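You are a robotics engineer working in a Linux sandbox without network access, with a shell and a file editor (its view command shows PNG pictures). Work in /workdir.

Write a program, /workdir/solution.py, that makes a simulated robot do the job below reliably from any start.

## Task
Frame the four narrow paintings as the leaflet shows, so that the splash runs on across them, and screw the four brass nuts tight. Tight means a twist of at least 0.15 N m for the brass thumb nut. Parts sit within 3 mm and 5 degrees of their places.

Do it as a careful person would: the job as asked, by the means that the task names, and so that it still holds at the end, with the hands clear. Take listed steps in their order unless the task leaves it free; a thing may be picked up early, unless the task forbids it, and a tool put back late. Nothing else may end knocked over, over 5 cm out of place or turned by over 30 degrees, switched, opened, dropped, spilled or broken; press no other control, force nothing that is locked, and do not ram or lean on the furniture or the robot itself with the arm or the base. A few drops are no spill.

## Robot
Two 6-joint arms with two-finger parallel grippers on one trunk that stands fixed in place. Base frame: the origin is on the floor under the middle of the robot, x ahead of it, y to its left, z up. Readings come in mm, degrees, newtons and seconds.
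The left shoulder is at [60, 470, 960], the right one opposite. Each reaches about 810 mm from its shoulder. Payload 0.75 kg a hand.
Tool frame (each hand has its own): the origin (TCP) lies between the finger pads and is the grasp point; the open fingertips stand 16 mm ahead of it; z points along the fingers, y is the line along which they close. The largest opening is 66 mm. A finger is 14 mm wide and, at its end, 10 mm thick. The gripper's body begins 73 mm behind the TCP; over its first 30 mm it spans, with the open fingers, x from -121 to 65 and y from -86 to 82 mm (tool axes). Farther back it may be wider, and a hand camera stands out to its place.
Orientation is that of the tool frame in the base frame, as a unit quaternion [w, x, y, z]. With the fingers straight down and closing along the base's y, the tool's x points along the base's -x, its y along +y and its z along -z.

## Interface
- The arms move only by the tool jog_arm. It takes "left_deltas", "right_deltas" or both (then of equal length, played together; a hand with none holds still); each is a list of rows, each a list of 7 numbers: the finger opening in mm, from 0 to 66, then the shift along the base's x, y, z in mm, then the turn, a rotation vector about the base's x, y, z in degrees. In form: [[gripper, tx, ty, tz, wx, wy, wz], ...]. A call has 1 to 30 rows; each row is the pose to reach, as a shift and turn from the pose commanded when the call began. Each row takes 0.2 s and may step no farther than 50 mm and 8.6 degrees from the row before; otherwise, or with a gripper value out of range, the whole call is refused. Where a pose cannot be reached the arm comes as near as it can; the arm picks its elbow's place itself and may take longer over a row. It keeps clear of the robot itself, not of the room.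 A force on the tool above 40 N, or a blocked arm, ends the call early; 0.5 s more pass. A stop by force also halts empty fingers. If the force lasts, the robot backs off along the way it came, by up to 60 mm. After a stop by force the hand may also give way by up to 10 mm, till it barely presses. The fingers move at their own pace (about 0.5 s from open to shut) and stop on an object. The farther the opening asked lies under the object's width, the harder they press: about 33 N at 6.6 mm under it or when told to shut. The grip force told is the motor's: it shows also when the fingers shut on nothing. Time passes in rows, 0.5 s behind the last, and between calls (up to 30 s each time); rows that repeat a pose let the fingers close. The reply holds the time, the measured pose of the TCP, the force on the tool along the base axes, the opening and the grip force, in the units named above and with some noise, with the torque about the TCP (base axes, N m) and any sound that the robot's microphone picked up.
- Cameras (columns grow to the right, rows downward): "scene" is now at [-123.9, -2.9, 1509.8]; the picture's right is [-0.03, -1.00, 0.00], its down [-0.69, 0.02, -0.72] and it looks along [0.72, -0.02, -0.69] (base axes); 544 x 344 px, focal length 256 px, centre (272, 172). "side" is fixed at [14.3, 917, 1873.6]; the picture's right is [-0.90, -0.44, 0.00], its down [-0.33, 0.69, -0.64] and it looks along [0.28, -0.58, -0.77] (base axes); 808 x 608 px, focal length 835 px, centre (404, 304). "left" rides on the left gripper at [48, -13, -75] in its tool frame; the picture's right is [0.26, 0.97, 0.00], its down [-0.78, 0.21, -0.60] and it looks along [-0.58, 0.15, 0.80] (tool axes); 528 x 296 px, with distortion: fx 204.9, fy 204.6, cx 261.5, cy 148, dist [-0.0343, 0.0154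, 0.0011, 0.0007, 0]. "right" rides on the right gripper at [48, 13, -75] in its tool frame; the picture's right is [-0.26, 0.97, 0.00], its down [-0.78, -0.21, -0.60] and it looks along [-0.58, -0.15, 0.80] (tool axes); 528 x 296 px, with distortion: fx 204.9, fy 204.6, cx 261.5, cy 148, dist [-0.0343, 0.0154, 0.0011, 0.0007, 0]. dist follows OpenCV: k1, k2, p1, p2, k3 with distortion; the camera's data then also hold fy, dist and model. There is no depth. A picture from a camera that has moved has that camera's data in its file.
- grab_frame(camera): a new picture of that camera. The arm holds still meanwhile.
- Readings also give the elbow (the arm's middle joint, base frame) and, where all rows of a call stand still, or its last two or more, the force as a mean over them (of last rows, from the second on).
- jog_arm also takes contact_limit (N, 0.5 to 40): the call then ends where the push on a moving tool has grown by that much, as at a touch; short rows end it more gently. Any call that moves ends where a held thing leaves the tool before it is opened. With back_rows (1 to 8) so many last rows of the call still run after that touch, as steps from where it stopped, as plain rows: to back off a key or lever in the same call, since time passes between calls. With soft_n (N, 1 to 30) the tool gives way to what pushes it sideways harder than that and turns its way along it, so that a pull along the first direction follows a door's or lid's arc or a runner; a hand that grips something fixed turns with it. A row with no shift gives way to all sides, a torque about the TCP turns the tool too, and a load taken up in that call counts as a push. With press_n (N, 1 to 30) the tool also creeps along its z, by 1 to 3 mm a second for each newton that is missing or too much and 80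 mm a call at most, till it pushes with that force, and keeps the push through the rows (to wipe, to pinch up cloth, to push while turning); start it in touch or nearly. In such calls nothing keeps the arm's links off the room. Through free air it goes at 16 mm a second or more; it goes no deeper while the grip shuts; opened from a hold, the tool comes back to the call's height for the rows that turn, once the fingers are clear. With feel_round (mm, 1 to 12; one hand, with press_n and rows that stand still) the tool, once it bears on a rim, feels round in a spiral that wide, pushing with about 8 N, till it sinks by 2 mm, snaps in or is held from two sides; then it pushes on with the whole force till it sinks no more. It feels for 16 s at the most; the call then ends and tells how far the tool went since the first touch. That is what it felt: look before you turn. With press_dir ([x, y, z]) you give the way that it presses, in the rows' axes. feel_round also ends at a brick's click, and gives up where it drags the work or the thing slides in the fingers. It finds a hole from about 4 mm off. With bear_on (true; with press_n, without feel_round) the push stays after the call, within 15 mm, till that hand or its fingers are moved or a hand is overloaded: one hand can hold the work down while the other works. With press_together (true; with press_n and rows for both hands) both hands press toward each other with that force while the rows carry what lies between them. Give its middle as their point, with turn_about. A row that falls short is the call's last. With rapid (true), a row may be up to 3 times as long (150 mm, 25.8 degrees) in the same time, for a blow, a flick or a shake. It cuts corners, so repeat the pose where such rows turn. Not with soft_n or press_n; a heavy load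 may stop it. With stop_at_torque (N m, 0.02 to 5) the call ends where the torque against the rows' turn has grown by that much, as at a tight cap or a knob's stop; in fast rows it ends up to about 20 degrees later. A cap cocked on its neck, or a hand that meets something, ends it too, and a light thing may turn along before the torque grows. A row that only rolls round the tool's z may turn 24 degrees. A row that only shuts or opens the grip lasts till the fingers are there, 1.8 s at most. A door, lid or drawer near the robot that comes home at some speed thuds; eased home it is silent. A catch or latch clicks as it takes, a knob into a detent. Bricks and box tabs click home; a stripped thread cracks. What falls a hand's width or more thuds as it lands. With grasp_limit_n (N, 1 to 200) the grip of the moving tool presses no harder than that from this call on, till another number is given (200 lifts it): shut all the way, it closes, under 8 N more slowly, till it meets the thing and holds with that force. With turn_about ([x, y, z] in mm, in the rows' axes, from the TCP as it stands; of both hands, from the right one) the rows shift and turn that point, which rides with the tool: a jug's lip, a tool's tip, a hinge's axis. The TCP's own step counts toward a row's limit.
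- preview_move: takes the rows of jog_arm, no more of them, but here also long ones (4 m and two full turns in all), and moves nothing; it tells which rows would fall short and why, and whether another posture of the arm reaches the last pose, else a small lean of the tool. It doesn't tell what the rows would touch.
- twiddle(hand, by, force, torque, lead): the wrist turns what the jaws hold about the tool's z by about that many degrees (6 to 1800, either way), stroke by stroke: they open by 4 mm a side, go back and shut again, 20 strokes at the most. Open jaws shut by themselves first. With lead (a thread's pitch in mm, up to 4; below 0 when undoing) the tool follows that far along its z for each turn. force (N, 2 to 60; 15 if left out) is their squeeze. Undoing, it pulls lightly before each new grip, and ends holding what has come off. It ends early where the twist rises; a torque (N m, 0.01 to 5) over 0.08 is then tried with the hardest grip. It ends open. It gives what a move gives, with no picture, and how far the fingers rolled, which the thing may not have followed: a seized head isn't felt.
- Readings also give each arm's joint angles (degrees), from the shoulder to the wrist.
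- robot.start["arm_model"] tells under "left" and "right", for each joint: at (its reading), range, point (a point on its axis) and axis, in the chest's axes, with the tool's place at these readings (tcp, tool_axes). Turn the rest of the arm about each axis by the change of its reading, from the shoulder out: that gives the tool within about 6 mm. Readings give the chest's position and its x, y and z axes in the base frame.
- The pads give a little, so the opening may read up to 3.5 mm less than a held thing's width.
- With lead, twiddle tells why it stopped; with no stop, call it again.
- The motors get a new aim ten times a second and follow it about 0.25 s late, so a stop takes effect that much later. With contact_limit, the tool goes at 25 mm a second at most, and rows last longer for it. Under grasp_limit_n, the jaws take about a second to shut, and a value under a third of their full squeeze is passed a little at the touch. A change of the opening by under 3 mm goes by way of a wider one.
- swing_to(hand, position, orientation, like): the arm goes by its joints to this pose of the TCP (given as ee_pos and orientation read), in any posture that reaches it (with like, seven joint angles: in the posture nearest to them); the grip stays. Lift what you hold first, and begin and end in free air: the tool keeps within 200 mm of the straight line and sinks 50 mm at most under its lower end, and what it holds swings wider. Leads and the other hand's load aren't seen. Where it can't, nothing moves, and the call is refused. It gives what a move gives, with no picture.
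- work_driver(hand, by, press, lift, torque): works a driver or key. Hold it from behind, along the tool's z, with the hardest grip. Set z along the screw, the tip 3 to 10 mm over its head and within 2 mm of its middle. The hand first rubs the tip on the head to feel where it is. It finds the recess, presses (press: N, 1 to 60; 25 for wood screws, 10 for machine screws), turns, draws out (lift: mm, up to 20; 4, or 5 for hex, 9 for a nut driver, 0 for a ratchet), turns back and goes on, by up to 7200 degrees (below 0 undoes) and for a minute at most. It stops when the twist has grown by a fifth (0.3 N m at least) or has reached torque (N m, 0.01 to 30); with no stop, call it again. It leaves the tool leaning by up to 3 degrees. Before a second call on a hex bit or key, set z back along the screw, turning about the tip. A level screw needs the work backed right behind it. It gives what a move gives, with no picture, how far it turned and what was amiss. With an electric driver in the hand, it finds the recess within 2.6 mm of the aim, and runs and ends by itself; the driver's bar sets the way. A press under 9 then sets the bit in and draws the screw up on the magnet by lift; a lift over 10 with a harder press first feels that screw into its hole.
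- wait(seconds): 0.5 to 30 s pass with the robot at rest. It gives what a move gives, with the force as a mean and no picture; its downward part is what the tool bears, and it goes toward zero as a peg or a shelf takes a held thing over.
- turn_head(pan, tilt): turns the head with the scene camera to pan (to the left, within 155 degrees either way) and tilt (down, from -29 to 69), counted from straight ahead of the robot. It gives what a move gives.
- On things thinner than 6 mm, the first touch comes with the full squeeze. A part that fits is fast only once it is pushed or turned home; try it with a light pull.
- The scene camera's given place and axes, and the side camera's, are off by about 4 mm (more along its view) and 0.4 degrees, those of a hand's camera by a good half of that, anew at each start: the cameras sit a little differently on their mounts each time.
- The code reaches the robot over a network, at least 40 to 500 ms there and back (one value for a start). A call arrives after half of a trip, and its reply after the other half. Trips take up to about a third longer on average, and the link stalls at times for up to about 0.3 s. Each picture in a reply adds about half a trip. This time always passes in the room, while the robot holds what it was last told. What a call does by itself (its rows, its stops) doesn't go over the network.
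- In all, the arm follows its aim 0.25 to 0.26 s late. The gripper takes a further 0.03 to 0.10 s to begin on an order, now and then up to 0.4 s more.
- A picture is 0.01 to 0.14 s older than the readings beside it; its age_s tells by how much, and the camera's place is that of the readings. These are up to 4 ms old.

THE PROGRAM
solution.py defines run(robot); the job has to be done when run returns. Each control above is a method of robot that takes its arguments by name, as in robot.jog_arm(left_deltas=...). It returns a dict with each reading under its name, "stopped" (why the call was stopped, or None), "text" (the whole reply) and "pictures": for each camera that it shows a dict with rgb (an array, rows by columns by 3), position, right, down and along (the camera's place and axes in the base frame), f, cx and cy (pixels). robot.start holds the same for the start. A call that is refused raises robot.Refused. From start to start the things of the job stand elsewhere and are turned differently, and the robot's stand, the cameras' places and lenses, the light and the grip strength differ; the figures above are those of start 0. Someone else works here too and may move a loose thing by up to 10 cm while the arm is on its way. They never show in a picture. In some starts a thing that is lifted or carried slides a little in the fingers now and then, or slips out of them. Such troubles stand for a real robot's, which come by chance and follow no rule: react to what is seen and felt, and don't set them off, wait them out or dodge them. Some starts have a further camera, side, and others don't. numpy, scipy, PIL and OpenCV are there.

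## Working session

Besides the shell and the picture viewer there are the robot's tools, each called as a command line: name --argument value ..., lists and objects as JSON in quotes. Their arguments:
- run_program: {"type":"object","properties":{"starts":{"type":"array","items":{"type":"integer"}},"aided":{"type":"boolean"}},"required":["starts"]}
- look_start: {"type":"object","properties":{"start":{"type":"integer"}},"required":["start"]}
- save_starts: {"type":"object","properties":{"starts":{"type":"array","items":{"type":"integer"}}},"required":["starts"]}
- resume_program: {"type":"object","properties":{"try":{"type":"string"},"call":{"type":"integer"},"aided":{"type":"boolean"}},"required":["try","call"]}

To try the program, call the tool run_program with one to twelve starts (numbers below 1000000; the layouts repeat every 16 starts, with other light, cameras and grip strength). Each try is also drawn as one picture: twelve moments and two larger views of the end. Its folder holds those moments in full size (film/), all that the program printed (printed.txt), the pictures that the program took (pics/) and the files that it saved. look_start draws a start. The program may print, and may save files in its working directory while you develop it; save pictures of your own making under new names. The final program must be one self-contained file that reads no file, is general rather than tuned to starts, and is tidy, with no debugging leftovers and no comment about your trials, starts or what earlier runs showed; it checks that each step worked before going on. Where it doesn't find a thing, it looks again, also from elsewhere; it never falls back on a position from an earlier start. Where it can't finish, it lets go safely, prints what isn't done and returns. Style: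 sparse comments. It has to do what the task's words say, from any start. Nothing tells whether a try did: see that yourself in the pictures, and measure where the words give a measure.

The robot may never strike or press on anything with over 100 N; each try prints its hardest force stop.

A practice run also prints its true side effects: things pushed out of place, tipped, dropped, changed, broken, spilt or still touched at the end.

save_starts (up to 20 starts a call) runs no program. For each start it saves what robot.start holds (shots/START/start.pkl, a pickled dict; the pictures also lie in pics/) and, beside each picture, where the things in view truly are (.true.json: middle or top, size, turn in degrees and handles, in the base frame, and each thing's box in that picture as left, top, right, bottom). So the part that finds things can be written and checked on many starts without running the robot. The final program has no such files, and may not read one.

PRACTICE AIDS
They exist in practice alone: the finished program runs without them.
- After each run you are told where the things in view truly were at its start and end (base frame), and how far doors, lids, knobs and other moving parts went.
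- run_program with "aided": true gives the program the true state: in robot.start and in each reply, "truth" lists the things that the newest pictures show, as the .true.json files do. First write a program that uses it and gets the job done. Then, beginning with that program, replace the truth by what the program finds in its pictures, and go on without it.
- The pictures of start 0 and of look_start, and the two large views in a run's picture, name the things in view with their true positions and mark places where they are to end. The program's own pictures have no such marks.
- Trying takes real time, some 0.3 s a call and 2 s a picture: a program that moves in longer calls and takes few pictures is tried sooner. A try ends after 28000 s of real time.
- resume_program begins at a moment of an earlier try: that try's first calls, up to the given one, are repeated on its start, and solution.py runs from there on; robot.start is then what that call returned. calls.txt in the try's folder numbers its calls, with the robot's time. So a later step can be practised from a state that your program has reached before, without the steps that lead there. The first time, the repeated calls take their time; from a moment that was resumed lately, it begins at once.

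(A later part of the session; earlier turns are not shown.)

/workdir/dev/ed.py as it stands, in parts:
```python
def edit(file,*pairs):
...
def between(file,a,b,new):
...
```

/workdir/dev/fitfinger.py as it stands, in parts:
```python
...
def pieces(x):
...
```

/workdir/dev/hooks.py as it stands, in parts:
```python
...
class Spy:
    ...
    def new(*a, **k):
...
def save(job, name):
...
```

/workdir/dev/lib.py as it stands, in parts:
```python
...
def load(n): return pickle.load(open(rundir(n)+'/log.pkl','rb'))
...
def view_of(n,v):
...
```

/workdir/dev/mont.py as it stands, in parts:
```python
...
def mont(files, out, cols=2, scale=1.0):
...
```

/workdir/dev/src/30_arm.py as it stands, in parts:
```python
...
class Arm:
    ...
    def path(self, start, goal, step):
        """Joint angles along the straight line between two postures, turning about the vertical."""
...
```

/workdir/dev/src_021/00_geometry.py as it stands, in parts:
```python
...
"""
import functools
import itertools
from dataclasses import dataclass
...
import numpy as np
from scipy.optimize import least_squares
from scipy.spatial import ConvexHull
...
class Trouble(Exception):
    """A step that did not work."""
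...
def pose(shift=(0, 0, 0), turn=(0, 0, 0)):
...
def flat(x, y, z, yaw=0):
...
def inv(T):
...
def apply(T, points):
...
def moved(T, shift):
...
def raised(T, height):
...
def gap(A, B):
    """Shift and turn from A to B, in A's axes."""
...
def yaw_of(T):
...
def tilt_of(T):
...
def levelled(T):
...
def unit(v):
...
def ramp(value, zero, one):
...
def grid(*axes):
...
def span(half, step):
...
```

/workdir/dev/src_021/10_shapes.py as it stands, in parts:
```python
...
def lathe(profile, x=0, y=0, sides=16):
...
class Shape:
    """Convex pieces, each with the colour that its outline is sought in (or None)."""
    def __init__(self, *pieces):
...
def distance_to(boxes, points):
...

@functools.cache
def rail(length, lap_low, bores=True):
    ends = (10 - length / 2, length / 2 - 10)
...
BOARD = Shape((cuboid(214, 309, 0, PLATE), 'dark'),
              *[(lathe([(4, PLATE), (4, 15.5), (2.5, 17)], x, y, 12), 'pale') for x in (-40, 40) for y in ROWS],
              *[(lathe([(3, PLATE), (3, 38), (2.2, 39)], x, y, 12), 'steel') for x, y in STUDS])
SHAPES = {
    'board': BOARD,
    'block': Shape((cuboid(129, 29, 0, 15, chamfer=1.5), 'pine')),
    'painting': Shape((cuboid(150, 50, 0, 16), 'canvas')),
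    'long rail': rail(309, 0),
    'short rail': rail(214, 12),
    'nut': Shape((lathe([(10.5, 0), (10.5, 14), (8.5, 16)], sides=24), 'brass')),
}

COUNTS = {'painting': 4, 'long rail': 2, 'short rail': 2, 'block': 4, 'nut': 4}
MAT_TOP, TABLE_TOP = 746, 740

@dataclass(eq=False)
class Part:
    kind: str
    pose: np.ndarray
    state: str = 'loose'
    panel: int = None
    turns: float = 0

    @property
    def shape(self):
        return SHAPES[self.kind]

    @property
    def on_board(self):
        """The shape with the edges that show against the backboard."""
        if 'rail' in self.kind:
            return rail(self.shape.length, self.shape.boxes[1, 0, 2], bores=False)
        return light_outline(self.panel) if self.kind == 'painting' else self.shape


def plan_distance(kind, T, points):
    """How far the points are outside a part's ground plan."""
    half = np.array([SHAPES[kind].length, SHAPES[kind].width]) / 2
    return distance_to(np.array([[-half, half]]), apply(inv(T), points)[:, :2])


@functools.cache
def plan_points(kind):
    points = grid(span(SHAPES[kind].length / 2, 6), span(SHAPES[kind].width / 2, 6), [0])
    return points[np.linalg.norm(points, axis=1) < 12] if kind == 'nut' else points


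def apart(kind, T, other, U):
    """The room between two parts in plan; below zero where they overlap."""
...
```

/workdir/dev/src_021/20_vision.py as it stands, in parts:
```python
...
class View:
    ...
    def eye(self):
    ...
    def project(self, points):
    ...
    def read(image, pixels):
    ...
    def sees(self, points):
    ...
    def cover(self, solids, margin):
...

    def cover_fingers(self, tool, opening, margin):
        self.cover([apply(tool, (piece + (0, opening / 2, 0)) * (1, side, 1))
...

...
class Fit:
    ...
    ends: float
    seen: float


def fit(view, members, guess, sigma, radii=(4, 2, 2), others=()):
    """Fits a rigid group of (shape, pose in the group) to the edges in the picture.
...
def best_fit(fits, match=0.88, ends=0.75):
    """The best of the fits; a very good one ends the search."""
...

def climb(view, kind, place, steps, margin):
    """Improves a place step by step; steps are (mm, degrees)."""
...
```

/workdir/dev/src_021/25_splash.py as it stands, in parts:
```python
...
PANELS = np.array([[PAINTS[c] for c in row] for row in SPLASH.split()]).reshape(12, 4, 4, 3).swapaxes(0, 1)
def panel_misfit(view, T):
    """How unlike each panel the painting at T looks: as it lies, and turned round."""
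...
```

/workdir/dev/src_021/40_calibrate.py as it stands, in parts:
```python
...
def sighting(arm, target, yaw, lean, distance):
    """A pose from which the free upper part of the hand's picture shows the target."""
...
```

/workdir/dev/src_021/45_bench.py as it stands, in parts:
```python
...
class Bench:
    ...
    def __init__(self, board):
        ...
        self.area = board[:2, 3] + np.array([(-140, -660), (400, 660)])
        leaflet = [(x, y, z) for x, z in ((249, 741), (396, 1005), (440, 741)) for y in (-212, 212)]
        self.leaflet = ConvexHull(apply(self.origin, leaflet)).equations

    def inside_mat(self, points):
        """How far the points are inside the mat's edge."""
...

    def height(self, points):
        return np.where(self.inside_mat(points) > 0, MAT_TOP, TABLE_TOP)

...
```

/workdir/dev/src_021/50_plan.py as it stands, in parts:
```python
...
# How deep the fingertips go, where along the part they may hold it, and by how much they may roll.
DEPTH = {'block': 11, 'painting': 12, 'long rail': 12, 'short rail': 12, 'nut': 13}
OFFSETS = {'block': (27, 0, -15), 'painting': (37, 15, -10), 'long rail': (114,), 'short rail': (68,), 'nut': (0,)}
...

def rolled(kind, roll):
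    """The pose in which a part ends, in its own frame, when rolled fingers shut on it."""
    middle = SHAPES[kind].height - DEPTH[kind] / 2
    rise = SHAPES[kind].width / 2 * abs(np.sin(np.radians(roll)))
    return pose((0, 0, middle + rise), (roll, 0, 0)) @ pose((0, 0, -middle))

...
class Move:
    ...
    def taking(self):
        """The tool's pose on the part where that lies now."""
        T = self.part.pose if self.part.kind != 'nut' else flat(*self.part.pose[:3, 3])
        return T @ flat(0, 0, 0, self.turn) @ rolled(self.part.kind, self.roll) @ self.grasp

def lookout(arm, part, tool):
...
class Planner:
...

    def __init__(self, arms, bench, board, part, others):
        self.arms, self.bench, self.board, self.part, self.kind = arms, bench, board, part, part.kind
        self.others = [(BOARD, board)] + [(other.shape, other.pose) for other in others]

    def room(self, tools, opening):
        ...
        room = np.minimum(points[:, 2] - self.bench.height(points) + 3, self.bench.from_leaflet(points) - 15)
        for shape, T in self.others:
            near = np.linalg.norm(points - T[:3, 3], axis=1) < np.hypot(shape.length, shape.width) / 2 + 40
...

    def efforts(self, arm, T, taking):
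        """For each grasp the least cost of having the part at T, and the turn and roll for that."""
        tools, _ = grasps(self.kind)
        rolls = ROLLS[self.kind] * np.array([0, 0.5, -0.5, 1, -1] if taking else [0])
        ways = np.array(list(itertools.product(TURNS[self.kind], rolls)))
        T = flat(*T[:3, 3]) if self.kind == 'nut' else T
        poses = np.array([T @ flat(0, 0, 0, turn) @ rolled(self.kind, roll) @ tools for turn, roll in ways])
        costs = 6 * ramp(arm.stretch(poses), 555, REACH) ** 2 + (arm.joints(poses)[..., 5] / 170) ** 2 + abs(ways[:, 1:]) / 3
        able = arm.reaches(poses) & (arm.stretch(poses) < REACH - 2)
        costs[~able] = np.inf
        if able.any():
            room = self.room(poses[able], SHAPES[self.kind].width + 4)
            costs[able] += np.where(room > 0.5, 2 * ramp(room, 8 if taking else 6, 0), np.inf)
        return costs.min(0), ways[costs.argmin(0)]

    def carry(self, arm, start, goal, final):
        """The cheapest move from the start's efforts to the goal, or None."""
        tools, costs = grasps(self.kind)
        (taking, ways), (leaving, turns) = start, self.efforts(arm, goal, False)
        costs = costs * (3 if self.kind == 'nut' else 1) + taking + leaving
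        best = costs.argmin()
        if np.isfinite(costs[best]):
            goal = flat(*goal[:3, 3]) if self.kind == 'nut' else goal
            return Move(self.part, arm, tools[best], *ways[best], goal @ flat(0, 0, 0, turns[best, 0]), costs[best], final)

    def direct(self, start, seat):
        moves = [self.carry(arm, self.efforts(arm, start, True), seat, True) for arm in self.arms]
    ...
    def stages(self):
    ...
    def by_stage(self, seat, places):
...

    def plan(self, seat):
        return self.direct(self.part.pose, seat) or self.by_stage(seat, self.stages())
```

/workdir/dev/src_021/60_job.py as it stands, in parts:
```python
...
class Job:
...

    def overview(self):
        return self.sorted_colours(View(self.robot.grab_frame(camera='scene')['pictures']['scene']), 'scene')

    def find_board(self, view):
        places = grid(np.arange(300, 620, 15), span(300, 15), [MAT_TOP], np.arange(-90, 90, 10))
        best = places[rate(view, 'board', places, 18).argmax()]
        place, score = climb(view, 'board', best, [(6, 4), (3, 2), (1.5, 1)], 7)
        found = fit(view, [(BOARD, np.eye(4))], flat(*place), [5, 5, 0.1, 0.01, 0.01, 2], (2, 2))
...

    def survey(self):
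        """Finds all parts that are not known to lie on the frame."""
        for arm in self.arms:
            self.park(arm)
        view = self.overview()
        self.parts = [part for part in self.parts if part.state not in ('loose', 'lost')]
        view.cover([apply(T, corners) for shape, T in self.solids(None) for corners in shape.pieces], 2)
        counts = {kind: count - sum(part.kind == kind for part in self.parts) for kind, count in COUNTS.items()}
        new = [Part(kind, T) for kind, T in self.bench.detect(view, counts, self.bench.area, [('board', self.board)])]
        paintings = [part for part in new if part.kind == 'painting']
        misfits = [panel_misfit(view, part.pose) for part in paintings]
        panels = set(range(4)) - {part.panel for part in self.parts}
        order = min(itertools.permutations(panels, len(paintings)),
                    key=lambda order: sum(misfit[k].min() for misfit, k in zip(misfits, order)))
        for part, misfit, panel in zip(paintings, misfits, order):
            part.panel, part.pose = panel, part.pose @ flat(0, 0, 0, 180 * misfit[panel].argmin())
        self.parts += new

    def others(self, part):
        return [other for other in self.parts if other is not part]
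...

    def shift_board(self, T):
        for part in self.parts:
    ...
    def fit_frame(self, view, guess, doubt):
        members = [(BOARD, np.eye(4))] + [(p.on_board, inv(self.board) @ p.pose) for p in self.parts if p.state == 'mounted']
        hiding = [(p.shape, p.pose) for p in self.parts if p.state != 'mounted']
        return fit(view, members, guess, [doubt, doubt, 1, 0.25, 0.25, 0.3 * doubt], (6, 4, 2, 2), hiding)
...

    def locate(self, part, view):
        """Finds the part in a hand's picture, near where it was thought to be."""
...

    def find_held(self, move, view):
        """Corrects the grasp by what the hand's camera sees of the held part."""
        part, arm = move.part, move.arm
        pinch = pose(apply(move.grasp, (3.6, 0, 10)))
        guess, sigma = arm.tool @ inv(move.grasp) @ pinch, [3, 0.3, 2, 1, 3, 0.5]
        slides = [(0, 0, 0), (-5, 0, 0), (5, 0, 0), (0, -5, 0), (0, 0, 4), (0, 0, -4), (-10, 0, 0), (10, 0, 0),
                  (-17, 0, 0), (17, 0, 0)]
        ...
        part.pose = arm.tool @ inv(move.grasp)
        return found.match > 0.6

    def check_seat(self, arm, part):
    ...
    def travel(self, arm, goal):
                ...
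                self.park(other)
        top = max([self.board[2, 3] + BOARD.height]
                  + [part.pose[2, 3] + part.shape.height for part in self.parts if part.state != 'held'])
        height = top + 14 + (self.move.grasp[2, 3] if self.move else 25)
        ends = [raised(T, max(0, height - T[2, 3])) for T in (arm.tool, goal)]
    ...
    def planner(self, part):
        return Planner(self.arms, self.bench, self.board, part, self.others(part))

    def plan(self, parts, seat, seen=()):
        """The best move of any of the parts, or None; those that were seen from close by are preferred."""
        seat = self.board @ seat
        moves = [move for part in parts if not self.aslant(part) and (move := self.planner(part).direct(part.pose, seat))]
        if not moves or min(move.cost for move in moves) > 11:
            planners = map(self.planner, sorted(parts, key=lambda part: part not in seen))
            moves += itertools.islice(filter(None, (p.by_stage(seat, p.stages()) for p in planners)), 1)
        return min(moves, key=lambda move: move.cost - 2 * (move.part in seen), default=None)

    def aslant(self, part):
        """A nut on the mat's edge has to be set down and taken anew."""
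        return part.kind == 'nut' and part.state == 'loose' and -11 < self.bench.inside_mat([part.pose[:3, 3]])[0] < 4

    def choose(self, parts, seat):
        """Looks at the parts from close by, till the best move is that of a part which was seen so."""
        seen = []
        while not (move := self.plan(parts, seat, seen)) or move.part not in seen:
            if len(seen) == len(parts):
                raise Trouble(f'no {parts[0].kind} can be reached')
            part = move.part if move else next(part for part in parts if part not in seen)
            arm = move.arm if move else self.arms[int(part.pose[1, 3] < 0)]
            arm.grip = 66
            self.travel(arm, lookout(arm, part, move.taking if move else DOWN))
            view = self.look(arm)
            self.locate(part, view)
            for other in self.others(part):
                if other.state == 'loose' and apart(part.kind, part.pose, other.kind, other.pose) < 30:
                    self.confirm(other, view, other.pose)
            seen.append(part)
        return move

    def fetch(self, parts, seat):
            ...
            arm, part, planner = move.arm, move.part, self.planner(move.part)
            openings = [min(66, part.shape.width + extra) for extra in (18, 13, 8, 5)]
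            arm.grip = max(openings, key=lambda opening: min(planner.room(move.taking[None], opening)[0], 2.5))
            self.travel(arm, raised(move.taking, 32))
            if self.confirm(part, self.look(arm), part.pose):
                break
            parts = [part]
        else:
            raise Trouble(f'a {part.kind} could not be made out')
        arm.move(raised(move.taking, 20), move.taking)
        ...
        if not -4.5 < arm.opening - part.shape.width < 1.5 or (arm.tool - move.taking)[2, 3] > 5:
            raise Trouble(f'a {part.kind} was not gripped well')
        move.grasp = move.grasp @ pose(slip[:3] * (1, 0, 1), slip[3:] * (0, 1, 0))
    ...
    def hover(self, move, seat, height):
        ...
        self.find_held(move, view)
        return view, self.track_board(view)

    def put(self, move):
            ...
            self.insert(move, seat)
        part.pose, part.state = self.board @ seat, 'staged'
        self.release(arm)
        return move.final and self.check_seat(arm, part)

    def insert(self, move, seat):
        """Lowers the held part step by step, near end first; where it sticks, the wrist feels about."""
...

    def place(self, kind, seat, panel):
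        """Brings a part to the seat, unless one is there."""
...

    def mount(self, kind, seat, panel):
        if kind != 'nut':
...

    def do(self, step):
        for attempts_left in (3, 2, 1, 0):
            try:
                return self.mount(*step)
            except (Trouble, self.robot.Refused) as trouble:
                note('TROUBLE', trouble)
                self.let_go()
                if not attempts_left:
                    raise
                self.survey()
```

```bash
cd /workdir; python dev/tr.py 21 40 380 600 nut | cut -c1-100 | head -5; python dev/tr.py 21 59 500 600 nut| cut -c1-100 | tail -3; python - <<E
exec(open('dev/lib.py').read())
ims=[]
def crop(n,c,P,r=40,sc=3):
    v=min(load(n)['views'],key=lambda v:abs(v['n']-c-.1)); w=view_of(n,v); u=w.project(np.array(P,float)).astype(int)
    a=Image.fromarray(w.rgb.astype(np.uint8)).crop((u[0]-r,u[1]-r,u[0]+r,u[1]+r)).resize((240,240),Image.BICUBIC); ims.append(a)
crop((21,39),40,(739,263,748),20); crop((21,59),40,(641,343,751),20); crop((21,40),580,(640,85,750)); crop((21,40),582,(640,85,750),60); crop((21,59),566,(640,343,750),60)
mont(ims,'pics/a.png',5)
E
python dev/show.py 21 47 212 1.2 1 raw; cp pics/m.png pics/c.png;  python dev/show.py 21 44 209 1.2 1 raw; python -c "
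import sys; sys.path.insert(0,'dev'); from mont import mont; from PIL import Image
mont([Image.open('pics/c.png'),Image.open('pics/m.png')],'pics/b.png',2); a=Image.open('pics/a.png'); b=Image.open('pics/b.png'); c=Image.new('RGB',(b.width,a.height+b.height)); c.paste(a,(0,0)); c.paste(b,(0,a.height)); c.save('pics/b.png')"; grep "^\[212 " runs/021_start47/notes.txt | cut -c1-100 | head -3;  grep "^\[209 " runs/021_start44/notes.txt | cut -c1-100 | head -3
```

```text
388 l nut 639 88 754 y-17 t105
460 l nut 343 0 809 y-99 t0
467 r nut 342 4 779 y-99 t0
473 r nut 522 -189 835 y-130 t0
488 r nut 521 -189 790 y-132 t0
[212 406] TROUBLE a painting is not where it was
[209 360]   fit painting m 0.25 e 0.47 n 293 d [-1.3 -2.  -0.1  4.   0.2 -1.2] sd [0.9 1.7 3.  3.4 2
[209 360]   fit painting m 0.22 e 0.44 n 287 d [ 1.3 -2.1 -0.9 -0.1  0.3 -0.2] sd [0.8 1.8 3.  3.  2
[209 360]   fit painting m 0.18 e 0.28 n 284 d [-1.8 -1.9 -0.6  1.8 -0.1 -0.8] sd [1.2 1.8 3.  3.3 2
```

View /workdir/pics/b.png

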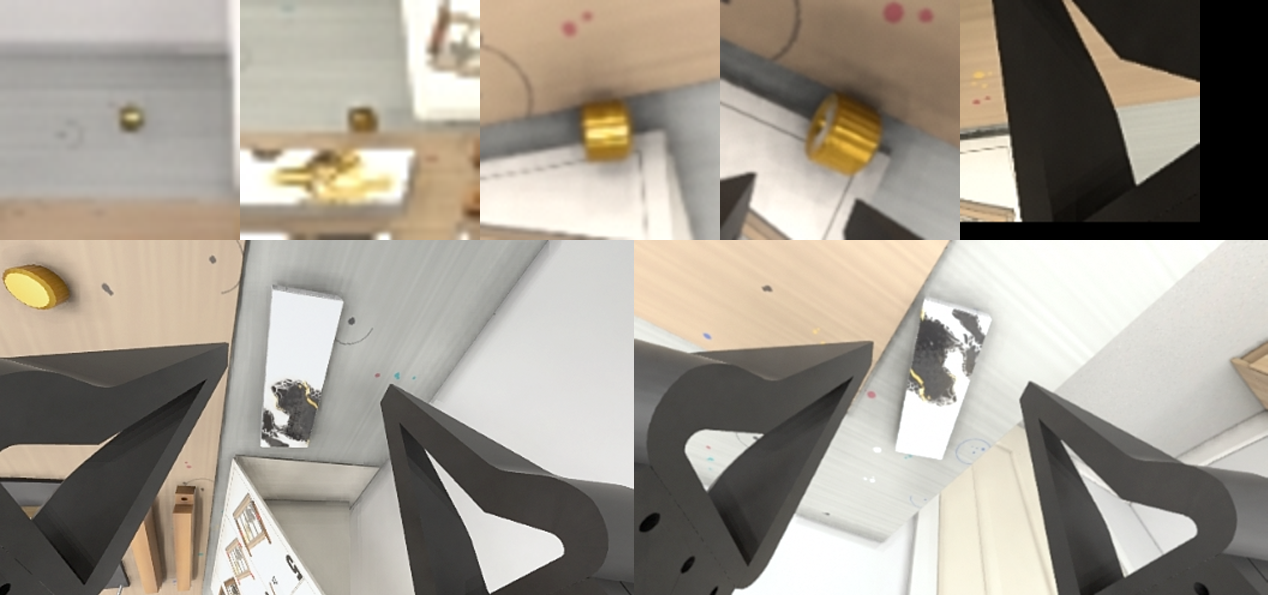

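```bash
cd /workdir
cat > /tmp/e4.py <<'E'
exec(open('/workdir/dev/ed.py').read())
edit('src/00_geometry.py',("import functools\n","import copy\nimport functools\n"),("import least_squares","import least_squares, linprog"))
edit('src/10_shapes.py',
("""    'nut': Shape((lathe([(10.5, 0), (10.5, 14), (8.5, 16)], sides=24), 'brass')),
}
""","""    'nut': Shape((NUT, 'brass')),
    'fallen nut': Shape((apply(pose((-8, 0, 10.5), (0, 90, 0)), NUT), 'brass')),
    'upturned nut': Shape((apply(pose((0, 0, 16), (0, 180, 0)), NUT), 'brass')),
}
ROUND = ('nut', 'upturned nut')
"""),
("SHAPES = {\n","NUT = lathe([(10.5, 0), (10.5, 14), (8.5, 16)], sides=24)\nSHAPES = {\n"),
("""    @property
    def shape(self):""","""    @property
    def name(self):
        return self.kind.removeprefix('fallen ').removeprefix('upturned ')

    @property
    def shape(self):"""),
("if kind == 'nut' else points","if kind in ROUND else points"))
edit('src/20_vision.py',("    seen: float\n","    seen: float\n    kind: str = None\n"),
("""    def cover_fingers(""","""    def without(self, solids, margin):
        view = copy.copy(self)
        view.free = self.free.copy()
        view.cover(solids, margin)
        return view

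    def cover_fingers("""))
between('src/20_vision.py',"def climb(",None,'''def climb(rating, place, steps):
    """Improves a place step by step; steps are (mm, degrees)."""
    for shift, turn in steps:
        trials = place + grid(span(2 * shift, shift), span(2 * shift, shift), [0], span(turn, turn or 1))
        score = rating(trials)
        place = trials[score >= score.max() - 0.01].mean(0)
    return place, score.max()


def hollowness(view, face):
    """How much the middle of a nut's end differs from the ring round it; only the underside has a hole."""
    rings = [apply(face, lathe([(radius, 0)], sides=12)) for radius in (1, 2.5, 6.5)]
    rgb = np.log(view.read(view.smooth, view.project(np.array(rings))) + 10)
    return np.linalg.norm(rgb[:2] - np.median(rgb[2], 0), axis=2).mean()


''')
edit('src/25_splash.py',("@functools.cache\ndef light_outline",'''def splash_rating(view, panel, distance):
    """A function that tells how well the picture at each place (x, y, z, yaw) follows the panel, up to 1."""
    blurred = cv2.GaussianBlur(view.rgb, (0, 0), 3.5 * view.focal[0] / distance)
    x, y = grid(np.linspace(68.75, -68.75, 12), np.linspace(18.75, -18.75, 4)).T

    def rating(places):
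        cos, sin = np.cos(np.radians(places[:, 3:])), np.sin(np.radians(places[:, 3:]))
        pixels = view.project(places[:, None, :3] + np.dstack([cos * x - sin * y, sin * x + cos * y, 0 * cos * x + 16]))
        seen = view.read(view.free, pixels)[..., None] + 1e-6
        a, b = (seen * (v - (seen * v).sum(1, keepdims=True) / seen.sum(1, keepdims=True))
                for v in (view.read(blurred, pixels) / 255, PANELS[panel].reshape(-1, 3)))
        return (a * b).sum((1, 2)) / np.sqrt(((a * a).sum((1, 2)) + 0.3) * np.square(PANELS[panel] - PANELS[panel].mean((0, 1))).sum())

    return rating


@functools.cache
def light_outline'''))
between('src/45_bench.py',"        leaflet = [","    def inside_mat(",'''        self.leaflet = apply(self.origin, [(x, y, z) for x, z in ((249, 741), (396, 1005), (440, 741)) for y in (-212, 212)])
        self.leaflet_faces = ConvexHull(self.leaflet).equations

''')
between('src/45_bench.py',"    def height(",None,'''    def height(self, points, solids=()):
        """The height of the bench at the points, or of the solids that lie there."""
        heights = np.where(self.inside_mat(points) > 0, MAT_TOP, TABLE_TOP) * 1.0
        for shape, T in solids:
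            for box in shape.boxes:
                top = T[2, 3] + (box[1, 2] - (points[:, :2] - T[:2, 3]) @ T[:2, 2]) / T[2, 2]
                over = distance_to(box[None, :, :2], apply(inv(T), np.c_[points[:, :2], top])[:, :2]) < 0
                heights[over] = np.maximum(heights, top)[over]
        return heights

    def ground(self, corners, step=8, solids=()):
        points = grid(np.arange(*corners[:, 0], step), np.arange(*corners[:, 1], step))
        return np.c_[points, self.height(points, solids)]

    def from_leaflet(self, points):
        return (points @ self.leaflet_faces[:, :3].T + self.leaflet_faces[:, 3]).max(1)

    def candidates(self, view, kind, area, panel=None, solids=()):
        """Places in the area that look like a part of the kind, the best first: (score, pose)."""
        shape, far = SHAPES[kind], view.eye[2] > 1300
        centres = self.ground(area, 3 if kind == 'nut' else 6, solids)
        tops = centres + (0, 0, shape.height)
        pixels = view.project(tops)
        likely = (abs(pixels - view.centre) < view.centre).all(1) & (self.from_leaflet(centres) > -25)
        if panel is None:
            likely &= (view.read(view.colours[shape.colours[0]], pixels) > 0.4) | ~view.sees(tops)
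            rough, fine = (functools.partial(rate, view, kind, margin=margin) for margin in (8, 5 if far else 3))
        else:
            rough = fine = splash_rating(view, panel, np.linalg.norm(view.eye - tops.mean(0)))
        centres, turn = centres[likely], 0 if kind == 'nut' else 300 / shape.length
        if not len(centres):
            return []
        yaws = np.arange(0, 180 if panel is None else 360, 3 * turn or 180)
        scores = np.array([rough(np.c_[centres, np.full(len(centres), yaw)]) for yaw in yaws])
        places, scores, found = np.c_[centres, yaws[scores.argmax(0)]], scores.max(0), []
        while len(found) < 9 and scores.max() > 0.2:
            best = places[scores.argmax()]
            scores[np.linalg.norm(places[:, :2] - best[:2], axis=1) < max(shape.width * 0.7, 18)] = 0
            place, score = climb(fine, best, [(2.5, turn), (1.2, turn / 2)])
            found.append((score, flat(*place)))
        return sorted(found, key=lambda offer: -offer[0])

    def detect(self, view, board):
        """The parts that lie apart from each other on the bench: (kind, pose)."""
        found = [('board', board)]
        for group in (['painting'], ['long rail', 'short rail', 'block'], ['nut']):
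            clear = view.without([self.leaflet] + [apply(T, np.vstack(SHAPES[kind].pieces)) for kind, T in found], 0)
            offers = [(score, kind, T) for kind in group for score, T in self.candidates(clear, kind, self.area)]
            for score, kind, T in sorted(offers, key=lambda offer: -offer[0]):
                if (score > 0.36 and sum(k == kind for k, _ in found) < COUNTS[kind]
                        and all(apart(kind, T, *rival) > -6 for rival in found)):
                    found.append((kind, T))
        return found[1:]

    def rest(self, kind, T, solids):
        """The pose in which a part comes to lie when it is lowered at T."""
        plan = plan_points(kind) * (0.98, 0.85, 1)
        heights = self.height(apply(T, plan), solids)
        a, b, z = linprog((0, 0, 1), -(plan + (0, 0, 1)), -heights, bounds=[(-0.6, 0.6), (-0.6, 0.6), (0, None)]).x
        return raised(T, z - T[2, 3]) @ pose(turn=np.degrees(np.arctan([b, -a, 0])))

    def lies(self, view, kind, T, solids):
        """The ways in which a part that is seen at T may lie there: (kind, pose)."""
        ray = view.eye - apply(T, (0, 0, SHAPES[kind].height))
        at = lambda z: moved(T, (z - T[2, 3]) * ray / ray[2])
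        heights = self.height(apply(T, plan_points(kind)), solids)
        if kind == 'nut':
            levels = np.unique(np.percentile(heights, (10, 50, 90), method='nearest').round())
            return [(form, at(z) @ flat(0, 0, 0, yaw)) for z in levels
                    for form, yaw in [('nut', 0)] + [('fallen nut', yaw) for yaw in range(0, 180, 30)]]
        poses = [self.rest(kind, at(self.rest(kind, T, solids)[2, 3]), solids), at(np.median(heights))]
        if np.allclose(*poses, atol=0.01):
            return [(kind, poses[1])]
        return [(kind, U) for U in (*poses, at((poses[0] + poses[1])[2, 3] / 2) @ pose(turn=(0.5, 0, 0)))]

    def refine(self, view, kind, T, others, loosely):
        """Fits a loose part's pose; at the mat's edge or on other parts it may lie aslant."""
        inside = self.inside_mat(apply(T, plan_points(kind)))
        level = tilt_of(T) < 0.4 and (inside.min() > 4 or inside.max() < -4)
        lean = 0.3 if level and not loosely else 1
        tilts = np.minimum(lean ** 3 * 350 / np.array([SHAPES[kind].width, SHAPES[kind].length]), 8) + 0.2
        turns = (0.01, tilts[1], 20) if kind == 'fallen nut' else (*tilts, 0.01 if kind in ROUND else 3)
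        found = fit(view, [(SHAPES[kind], np.eye(4))], T, [4, 4, 3.5 * lean, *turns], (6, 4, 2, 2), others)
        found.kind = kind
        return found


''')
P='src/50_plan.py'
between(P,"DEPTH = {","def rolled(",'''@dataclass
class Hold:
    """How a part may be held."""
    depth: float  # how deep the fingertips go
    offsets: tuple  # where along the part, the best place first
    roll: float  # by how much the fingers may be rolled against it
    turns: tuple  # turns of the part that leave it the same


HOLDS = {'block': Hold(11, (27, 0, -15), 12, (0, 180)), 'painting': Hold(12, (37, 15, -10), 10, (0,)),
         'long rail': Hold(12, (114,), 15, (0, 180)), 'short rail': Hold(12, (68,), 15, (0, 180)),
         'nut': Hold(13, (0,), 12, range(0, 360, 15)), 'upturned nut': Hold(13, (0,), 12, range(0, 360, 15)),
         'fallen nut': Hold(17, (0,), 24, (0,))}
PITCHES = (0, 10, 20, 28, 35, 42, -10, -20, -28)


@functools.cache
def grasps(kind):
    """Poses of the tool in the part's frame, and their costs."""
    hold, tools, costs = HOLDS[kind], [], []
    for yaw, offset, pitch in itertools.product((0,) if kind == 'nut' or len(hold.turns) == 2 else (0, 180), hold.offsets, PITCHES):
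        tip = SHAPES[kind].height - hold.depth + 5 * abs(np.sin(np.radians(pitch)))
        middle = 0 if kind == 'nut' and not pitch else 3.6
        tools.append(flat(0, 0, tip, yaw) @ DOWN @ pose((offset, 0, 0), (0, -pitch, 0)) @ pose((-middle, 0, -15.7)))
        costs.append(abs(offset - hold.offsets[0]) / 30)
    return np.array(tools), np.array(costs)


''')
between(P,"    middle = SHAPES[kind].height - DEPTH","    return pose((0, 0, middle + rise)",'''    if kind == 'fallen nut':
        middle, rise = SHAPES[kind].height / 2, 0
    else:
        middle = SHAPES[kind].height - HOLDS[kind].depth / 2
        rise = SHAPES[kind].width / 2 * abs(np.sin(np.radians(roll)))
''')
edit(P,("""        T = self.part.pose if self.part.kind != 'nut' else flat(*self.part.pose[:3, 3])
        return T @ flat(""","        return self.part.pose @ flat("),
("    def __init__(self, arms, bench, board, part, others):","    def __init__(self, arms, bench, board, part, solids):"),
("        self.others = [(BOARD, board)] + [(other.shape, other.pose) for other in others]\n","        self.solids = solids\n"),
("in self.others:","in self.solids:"))
between(P,"    def efforts(","    def direct(",'''    def efforts(self, arm, T, taking):
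        """For each grasp the least cost of having the part at T, and the turn and roll for that."""
        hold = HOLDS[self.kind]
        rolls = hold.roll * np.array([0, 0.5, -0.5, 1, -1] if taking else [0])
        ways = np.array(list(itertools.product(hold.turns if tilt_of(T) < 45 else (0,), rolls)))
        poses = np.array([T @ flat(0, 0, 0, turn) @ rolled(self.kind, roll) @ grasps(self.kind)[0] for turn, roll in ways])
        pitch, roll = (np.degrees(np.arcsin(np.clip(-poses[..., 2, n], -1, 1))) for n in (0, 1))
        costs = ((1.5 if self.kind == 'nut' else 0.5) * ((pitch / 20) ** 2 + (pitch / 35) ** 8) + abs(roll) / 10
                 + abs(ways[:, 1:]) / 4 + 6 * ramp(arm.stretch(poses), 555, REACH) ** 2 + (arm.joints(poses)[..., 5] / 170) ** 2)
        able = arm.reaches(poses) & (arm.stretch(poses) < REACH - 2) & (pitch > -31) & (pitch < 46) & (poses[..., 2, 2] < 0)
        costs[~able] = np.inf
        if able.any():
            room = self.room(poses[able], SHAPES[self.kind].width + 4)
            costs[able] += np.where(room > 0.5, 2 * ramp(room, 8 if taking else 6, 0), np.inf)
        return costs.min(0), ways[costs.argmin(0)]

    def carry(self, arm, start, goal, final):
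        """The cheapest move from the start's efforts to the goal, or None."""
        tools, costs = grasps(self.kind)
        (taking, ways), (leaving, turns) = start, self.efforts(arm, goal, False)
        costs = costs + taking + leaving
        best = costs.argmin()
        if np.isfinite(costs[best]):
            return Move(self.part, arm, tools[best], *ways[best], goal @ flat(0, 0, 0, turns[best, 0]), costs[best], final)

''')
between(P,"    def plan(self, seat):",None,'''    def tipping(self):
        """The move that tips a fallen or upturned nut onto its next side on the mat, or at least brings it near."""
        places = self.bench.ground(self.bench.mat + [[60], [-60]], 20)
        for shape, T in self.solids:
            places = places[distance_to(shape.boxes, apply(inv(T), places)) > 60]
        moves, middle = [], SHAPES[self.kind].height / 2
        for arm in self.arms:
            start = self.efforts(arm, self.part.pose, True)
            handy = sorted(places, key=lambda p: np.linalg.norm(p[:2] - (380, 330 * arm.sign)))[:2]
            for place, yaw, (tip, cost) in itertools.product(handy, range(0, 360, 30), ((70, 0), (58, 12), (0, 40))):
                goal = flat(*place, yaw) @ pose((0, 0, middle), (0, -tip, 0)) @ pose((0, 0, -middle))
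                goal = raised(goal, place[2] - apply(goal, SHAPES[self.kind].pieces[0])[:, 2].min())
                if np.isfinite(start[0]).any() and (move := self.carry(arm, start, goal, False)):
                    move.cost += cost
                    moves.append(move)
        return min(moves, key=lambda move: move.cost, default=None)


''')
J='src/60_job.py'
edit(J,("place, score = climb(view, 'board', best, [(6, 4), (3, 2), (1.5, 1)], 7)","place, score = climb(functools.partial(rate, view, 'board', margin=7), best, [(6, 4), (3, 2), (1.5, 1)])"),
("""    def overview(self):
""","""    def overview(self):
        for arm in self.arms:
            self.park(arm)
"""))
between(J,"    def survey(self):","    def shift_board(",'''    def survey(self):
        """Finds the parts roughly; those that do not show count as lost."""
        view = self.overview()
        self.parts = [Part(kind, T) for kind, T in self.bench.detect(view, self.board)]
        for kind, count in COUNTS.items():
            self.parts += [Part(kind, self.board, 'lost') for _ in range(count - sum(p.kind == kind for p in self.parts))]
        paintings = [part for part in self.parts if part.kind == 'painting']
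        misfits = [panel_misfit(view, part.pose) * (part.state == 'loose') for part in paintings]
        order = min(itertools.permutations(range(4)), key=lambda order: sum(m[k].min() for m, k in zip(misfits, order)))
        for part, misfit, panel in zip(paintings, misfits, order):
            part.panel, part.pose = panel, part.pose @ flat(0, 0, 0, 180 * misfit[panel].argmin())

    def others(self, part):
        return [other for other in self.parts if other is not part and other.state != 'lost']

    def solids(self, part):
        return [(BOARD, self.board)] + [(other.shape, other.pose) for other in self.others(part)]

''')
edit(J,("hiding = [(p.shape, p.pose) for p in self.parts if p.state != 'mounted']","hiding = [(p.shape, p.pose) for p in self.others(None) if p.state != 'mounted']"))
between(J,"    def locate(self, part, view):","    def find_held(",'''    def candidates(self, part, view, area, wary=True):
        """Places that look like the part, leaving out known parts that look alike."""
        alike = part.shape.colours[:1] + ('canvas',) * (wary and part.name == 'nut')
        known = [apply(other.pose, np.vstack(other.shape.pieces)) for other in self.others(part)
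                 if other.shape.colours[0] in alike and part.panel is None]
        offers = self.bench.candidates(view.without(known, 1), part.name, area, part.panel, self.solids(part))
        return [T for score, T in offers if score > (0.3 if part.panel is None else 0.55)]

    def locate(self, part, view):
        """Finds the part in a hand's picture, near where it was thought to be."""
        if part.state == 'staged' and part.name != 'nut' and self.confirm(part, view, least=0.8):
            return True
        for radius in (25, 120):
            for T in self.candidates(part, view, part.pose[:2, 3] + [[-radius], [radius]], wary=radius > 25)[:3]:
                if self.confirm(part, view, self.bench.lies(view, part.name, T, self.solids(part))):
                    return True
        return False

    def confirm(self, part, view, guesses=None, least=0.6):
        """Fits the part's edges, starting from each guess (kind, pose); tells whether it is there."""
        guesses, solids = guesses or [(part.kind, part.pose)], self.solids(part)
        for loosely in (False, True):
            found = best_fit(best_fit((self.bench.refine(view, kind, T @ pose((x, y, 0)), solids, loosely) for kind, T in guesses), 1)
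                             for x, y in ((0, 0), (-6, 0), (6, 0), (0, -4), (0, 4)))
            if found.match > 0.72:
                break
        middle = apply(found.pose, [(0, 0, SHAPES[found.kind].height / 2)])
        note('seen', found.kind, middle[0].round(), 'y%.0f t%.0f m%.2f e%.2f' % (yaw_of(found.pose), tilt_of(found.pose), found.match, found.ends))
        if (found.match < least or found.ends < 0.5 or found.seen < 30
                or any(distance_to(o.shape.boxes, apply(inv(o.pose), middle))[0] < 0 and o.name == part.name for o in self.others(part))):
            return False
        if part.name == 'nut':
            self.tell_nut(part, view, found, middle[0])
        else:
            part.kind, part.pose = found.kind, found.pose
        return True

    def tell_nut(self, nut, view, found, middle):
        """Takes a nut's pose from the fit, and which way round it lies from the end that shows."""
        T = flat(*middle, yaw_of(found.pose))
        axis = found.pose[:3, 0 if found.kind == 'fallen nut' else 2]
        facing = axis @ unit(view.eye - middle)
        face = moved(found.pose @ pose(turn=(0, 90 * (found.kind == 'fallen nut'), 0)), middle + 8 * np.sign(facing) * axis - found.pose[:3, 3])
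        hollow = hollowness(view, face) > 0.25
        note('face %.2f %.2f' % (facing, hollowness(view, face)))
        if found.kind == 'fallen nut':
            backward = hollow == (facing > 0) if abs(facing) > 0.3 else T[:3, 0] @ nut.pose[:3, 0] < 0
            nut.kind, T = found.kind, T @ flat(0, 0, 0, 180 * backward)
        else:
            nut.kind = 'upturned nut' if hollow else 'nut'
        nut.pose = raised(T, -nut.shape.height / 2)

    def inspect(self, part, move=None):
        """Looks at the part from close by; it is lost if it is not there."""
        arm = move.arm if move else self.arms[int(part.pose[1, 3] < 0)]
        toward = unit(part.pose[:3, 3] - arm.shoulder) @ part.pose[:3, 0]
        arm.grip = 66
        self.travel(arm, lookout(arm, part, move.taking if move else levelled(part.pose) @ flat(0, 0, 0, 180 * (toward < 0)) @ DOWN))
        view = self.look(arm)
        if not self.locate(part, view):
            part.state = 'lost'
            return False
        for other in self.others(part):
            if other.state == 'loose' and other.name != 'nut' and apart(part.kind, part.pose, other.kind, other.pose) < 30:
                self.confirm(other, view, least=0.75)
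        return True

    def wide_views(self, near):
        """Pictures of the bench from the head, and then from the hands, beginning near the given point."""
        yield self.overview()
        targets = apply(self.bench.origin, grid((-40, 130, 290), (-480, -160, 160, 480), [MAT_TOP]))
        for target in sorted(targets, key=lambda target: np.linalg.norm(target - near)):
            arm = self.arms[int(target[1] < 0)]
            arm.grip = 66
            self.travel(arm, sighting(arm, target, 0, (0, 0), 330))
            yield self.look(arm)

    def search(self, part):
        """Looks for a lost part from afar, and from close by wherever something looks like it."""
        tried = []
        for view in self.wide_views(part.pose[:3, 3]):
            view.cover([self.bench.leaflet] * bool(view.eye[2] > 1300), 0)
            for wary in (True, False)[:1 + (part.name == 'nut')]:
                for T in self.candidates(part, view, self.bench.area, wary)[:2]:
                    if all(np.linalg.norm(T[:2, 3] - place) > 20 for place in tried):
                        tried.append(T[:2, 3])
                        part.kind, part.pose = part.name, T
                        note('try', part.kind, T[:3, 3].round())
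                        if self.inspect(part):
                            part.state = 'staged'
                            return
        raise Trouble(f'a {part.name} was not found')

''')
edit(J,("""        part, arm = move.part, move.arm
        pinch =""","""        part, arm = move.part, move.arm
        if arm.opening < part.shape.width - 5:
            raise Trouble(f'a {part.name} slipped from the fingers')
        pinch ="""),
("        return found.match > 0.6\n",""),
("""        top = max([self.board[2, 3] + BOARD.height]
                  + [part.pose[2, 3] + part.shape.height for part in self.parts if part.state != 'held'])
""","""        top = max(apply(T, np.vstack(shape.pieces))[:, 2].max() for shape, T in self.solids(self.move and self.move.part))
        top += 25 * any(part.state == 'lost' and not self.move for part in self.parts)
"""),
("self.board, part, self.others(part))","self.board, part, self.solids(part))"))
between(J,"    def plan(self, parts, seat, seen=()):","            openings = [",'''    def plan(self, parts, seat, seen=()):
        """The best move of any of the parts, or None; those that were seen from close by are preferred."""
        seat, parts = self.board @ seat, sorted(parts, key=lambda part: part not in seen)
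        upright = [self.planner(part) for part in parts if part.kind == part.name]
        moves = [move for p in upright if not self.aslant(p.part) and (move := p.direct(p.part.pose, seat))]
        if not moves or min(move.cost for move in moves) > 11:
            moves += itertools.islice(filter(None, (p.by_stage(seat, p.stages()) for p in upright)), 1)
        moves = moves or [move for part in parts if part.kind != part.name and (move := self.planner(part).tipping())]
        return min(moves, key=lambda move: move.cost - 2 * (move.part in seen), default=None)

    def aslant(self, part):
        """A nut on the mat's edge has to be set down and taken anew."""
        return part.kind == 'nut' and -11 < self.bench.inside_mat([part.pose[:3, 3]])[0] < 4

    def choose(self, parts, seat):
        """Looks at the parts from close by, till the best move is that of a part which was seen so."""
        seen = []
        while not (move := self.plan(parts, seat, seen)) or move.part not in seen:
            if len(seen) == len(parts):
                raise Trouble(f'no {parts[0].name} can be reached')
            seen.append(move.part if move else next(part for part in parts if part not in seen))
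            if not self.inspect(seen[-1], move):
                raise Trouble(f'a {parts[0].name} is not where it was')
        return move

    def fetch(self, parts, seat):
        """Picks up one of the parts."""
        for _ in range(3):
            move = self.choose(parts, seat)
            arm, part, planner = move.arm, move.part, self.planner(move.part)
''')
edit(J,("""            if self.confirm(part, self.look(arm), part.pose):
                break
""","""            kind, before = part.kind, part.pose
            if self.confirm(part, self.look(arm)) and part.kind == kind and np.linalg.norm(gap(before, part.pose)[3:]) < 12:
                break
"""),
("""            raise Trouble(f'a {part.kind} could not be made out')""","""            raise Trouble(f'a {part.name} could not be made out')"""),
("f'a {part.kind} was not gripped well'","f'a {part.name} was not gripped well'"),
("""        return view, self.track_board(view)
""","""        return view, self.track_board(view) if plan_distance('board', np.eye(4), seat[None, :3, 3])[0] < 0 else self.board
"""),
("""        part.pose, part.state = self.board @ seat, 'staged'
        self.release(arm)
""","""        part.pose, part.state = self.board @ seat, 'staged'
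        if tilt_of(part.pose) > 45:
            part.kind, part.pose = 'nut' if part.kind == 'fallen nut' else 'fallen nut', levelled(part.pose)
        self.release(arm)
"""))
between(J,"    def place(self, kind, seat, panel):","    def mount(",'''    def recover(self, part, seat):
        """Finds a lost part; one that slipped over its seat may have fallen into it."""
        if np.linalg.norm((part.pose - self.board @ seat)[:2, 3]) < 15 and part.kind == part.name:
            part.pose, part.state = raised(self.board @ seat, NUT_ON_STUD * (part.kind == 'nut')), 'staged'
            seated = self.check_seat(self.arms[int(part.pose[1, 3] < 0)], part)
            part.state = 'mounted' if seated else 'lost'
        if part.state == 'lost':
            self.search(part)

    def place(self, kind, seat, panel):
        """Brings a part to the seat, unless one is there."""
        parts = [part for part in self.parts if (part.name, part.panel) == (kind, panel)]
        for _ in range(7):
            for part in parts:
                if part.state == 'lost':
                    self.recover(part, seat)
                if part.state == 'mounted' and np.linalg.norm((part.pose - self.board @ seat)[:2, 3]) < 9:
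                    return part
            self.fetch([p for p in parts if p.state == 'staged'] or [p for p in parts if p.state == 'loose'], seat)
            move = self.move
            if self.put(move):
                move.part.state = 'mounted'
        raise Trouble(f'a {kind} does not stay in its place')

''')
between(J,"    def do(self, step):",None,'''    def do(self, step):
        for attempts_left in reversed(range(6)):
            try:
                return self.mount(*step)
            except (Trouble, self.robot.Refused) as trouble:
                note('TROUBLE', trouble)
                self.let_go()
                if not attempts_left:
                    raise
''')
E
python /tmp/e4.py && dev/ck.sh p_a.py && python -c "import ast;ast.parse(open('solution.py').read())"; sed -n '/^def sighting/,/^def whit/p' dev/src/40_calibrate.py | head -3; python --version; python -c "import numpy,scipy;print(numpy.__version__,scipy.__version__)"
```

```text
def sighting(arm, target, yaw, lean, distance):
    """A pose from which the free upper part of the hand's picture shows the target."""
    sight = MOUNT[arm.side] @ np.r_[distance * unit(np.array([0, -0.3, 1])), 1]
Python 3.13.15
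2.3.5 1.16.1
```

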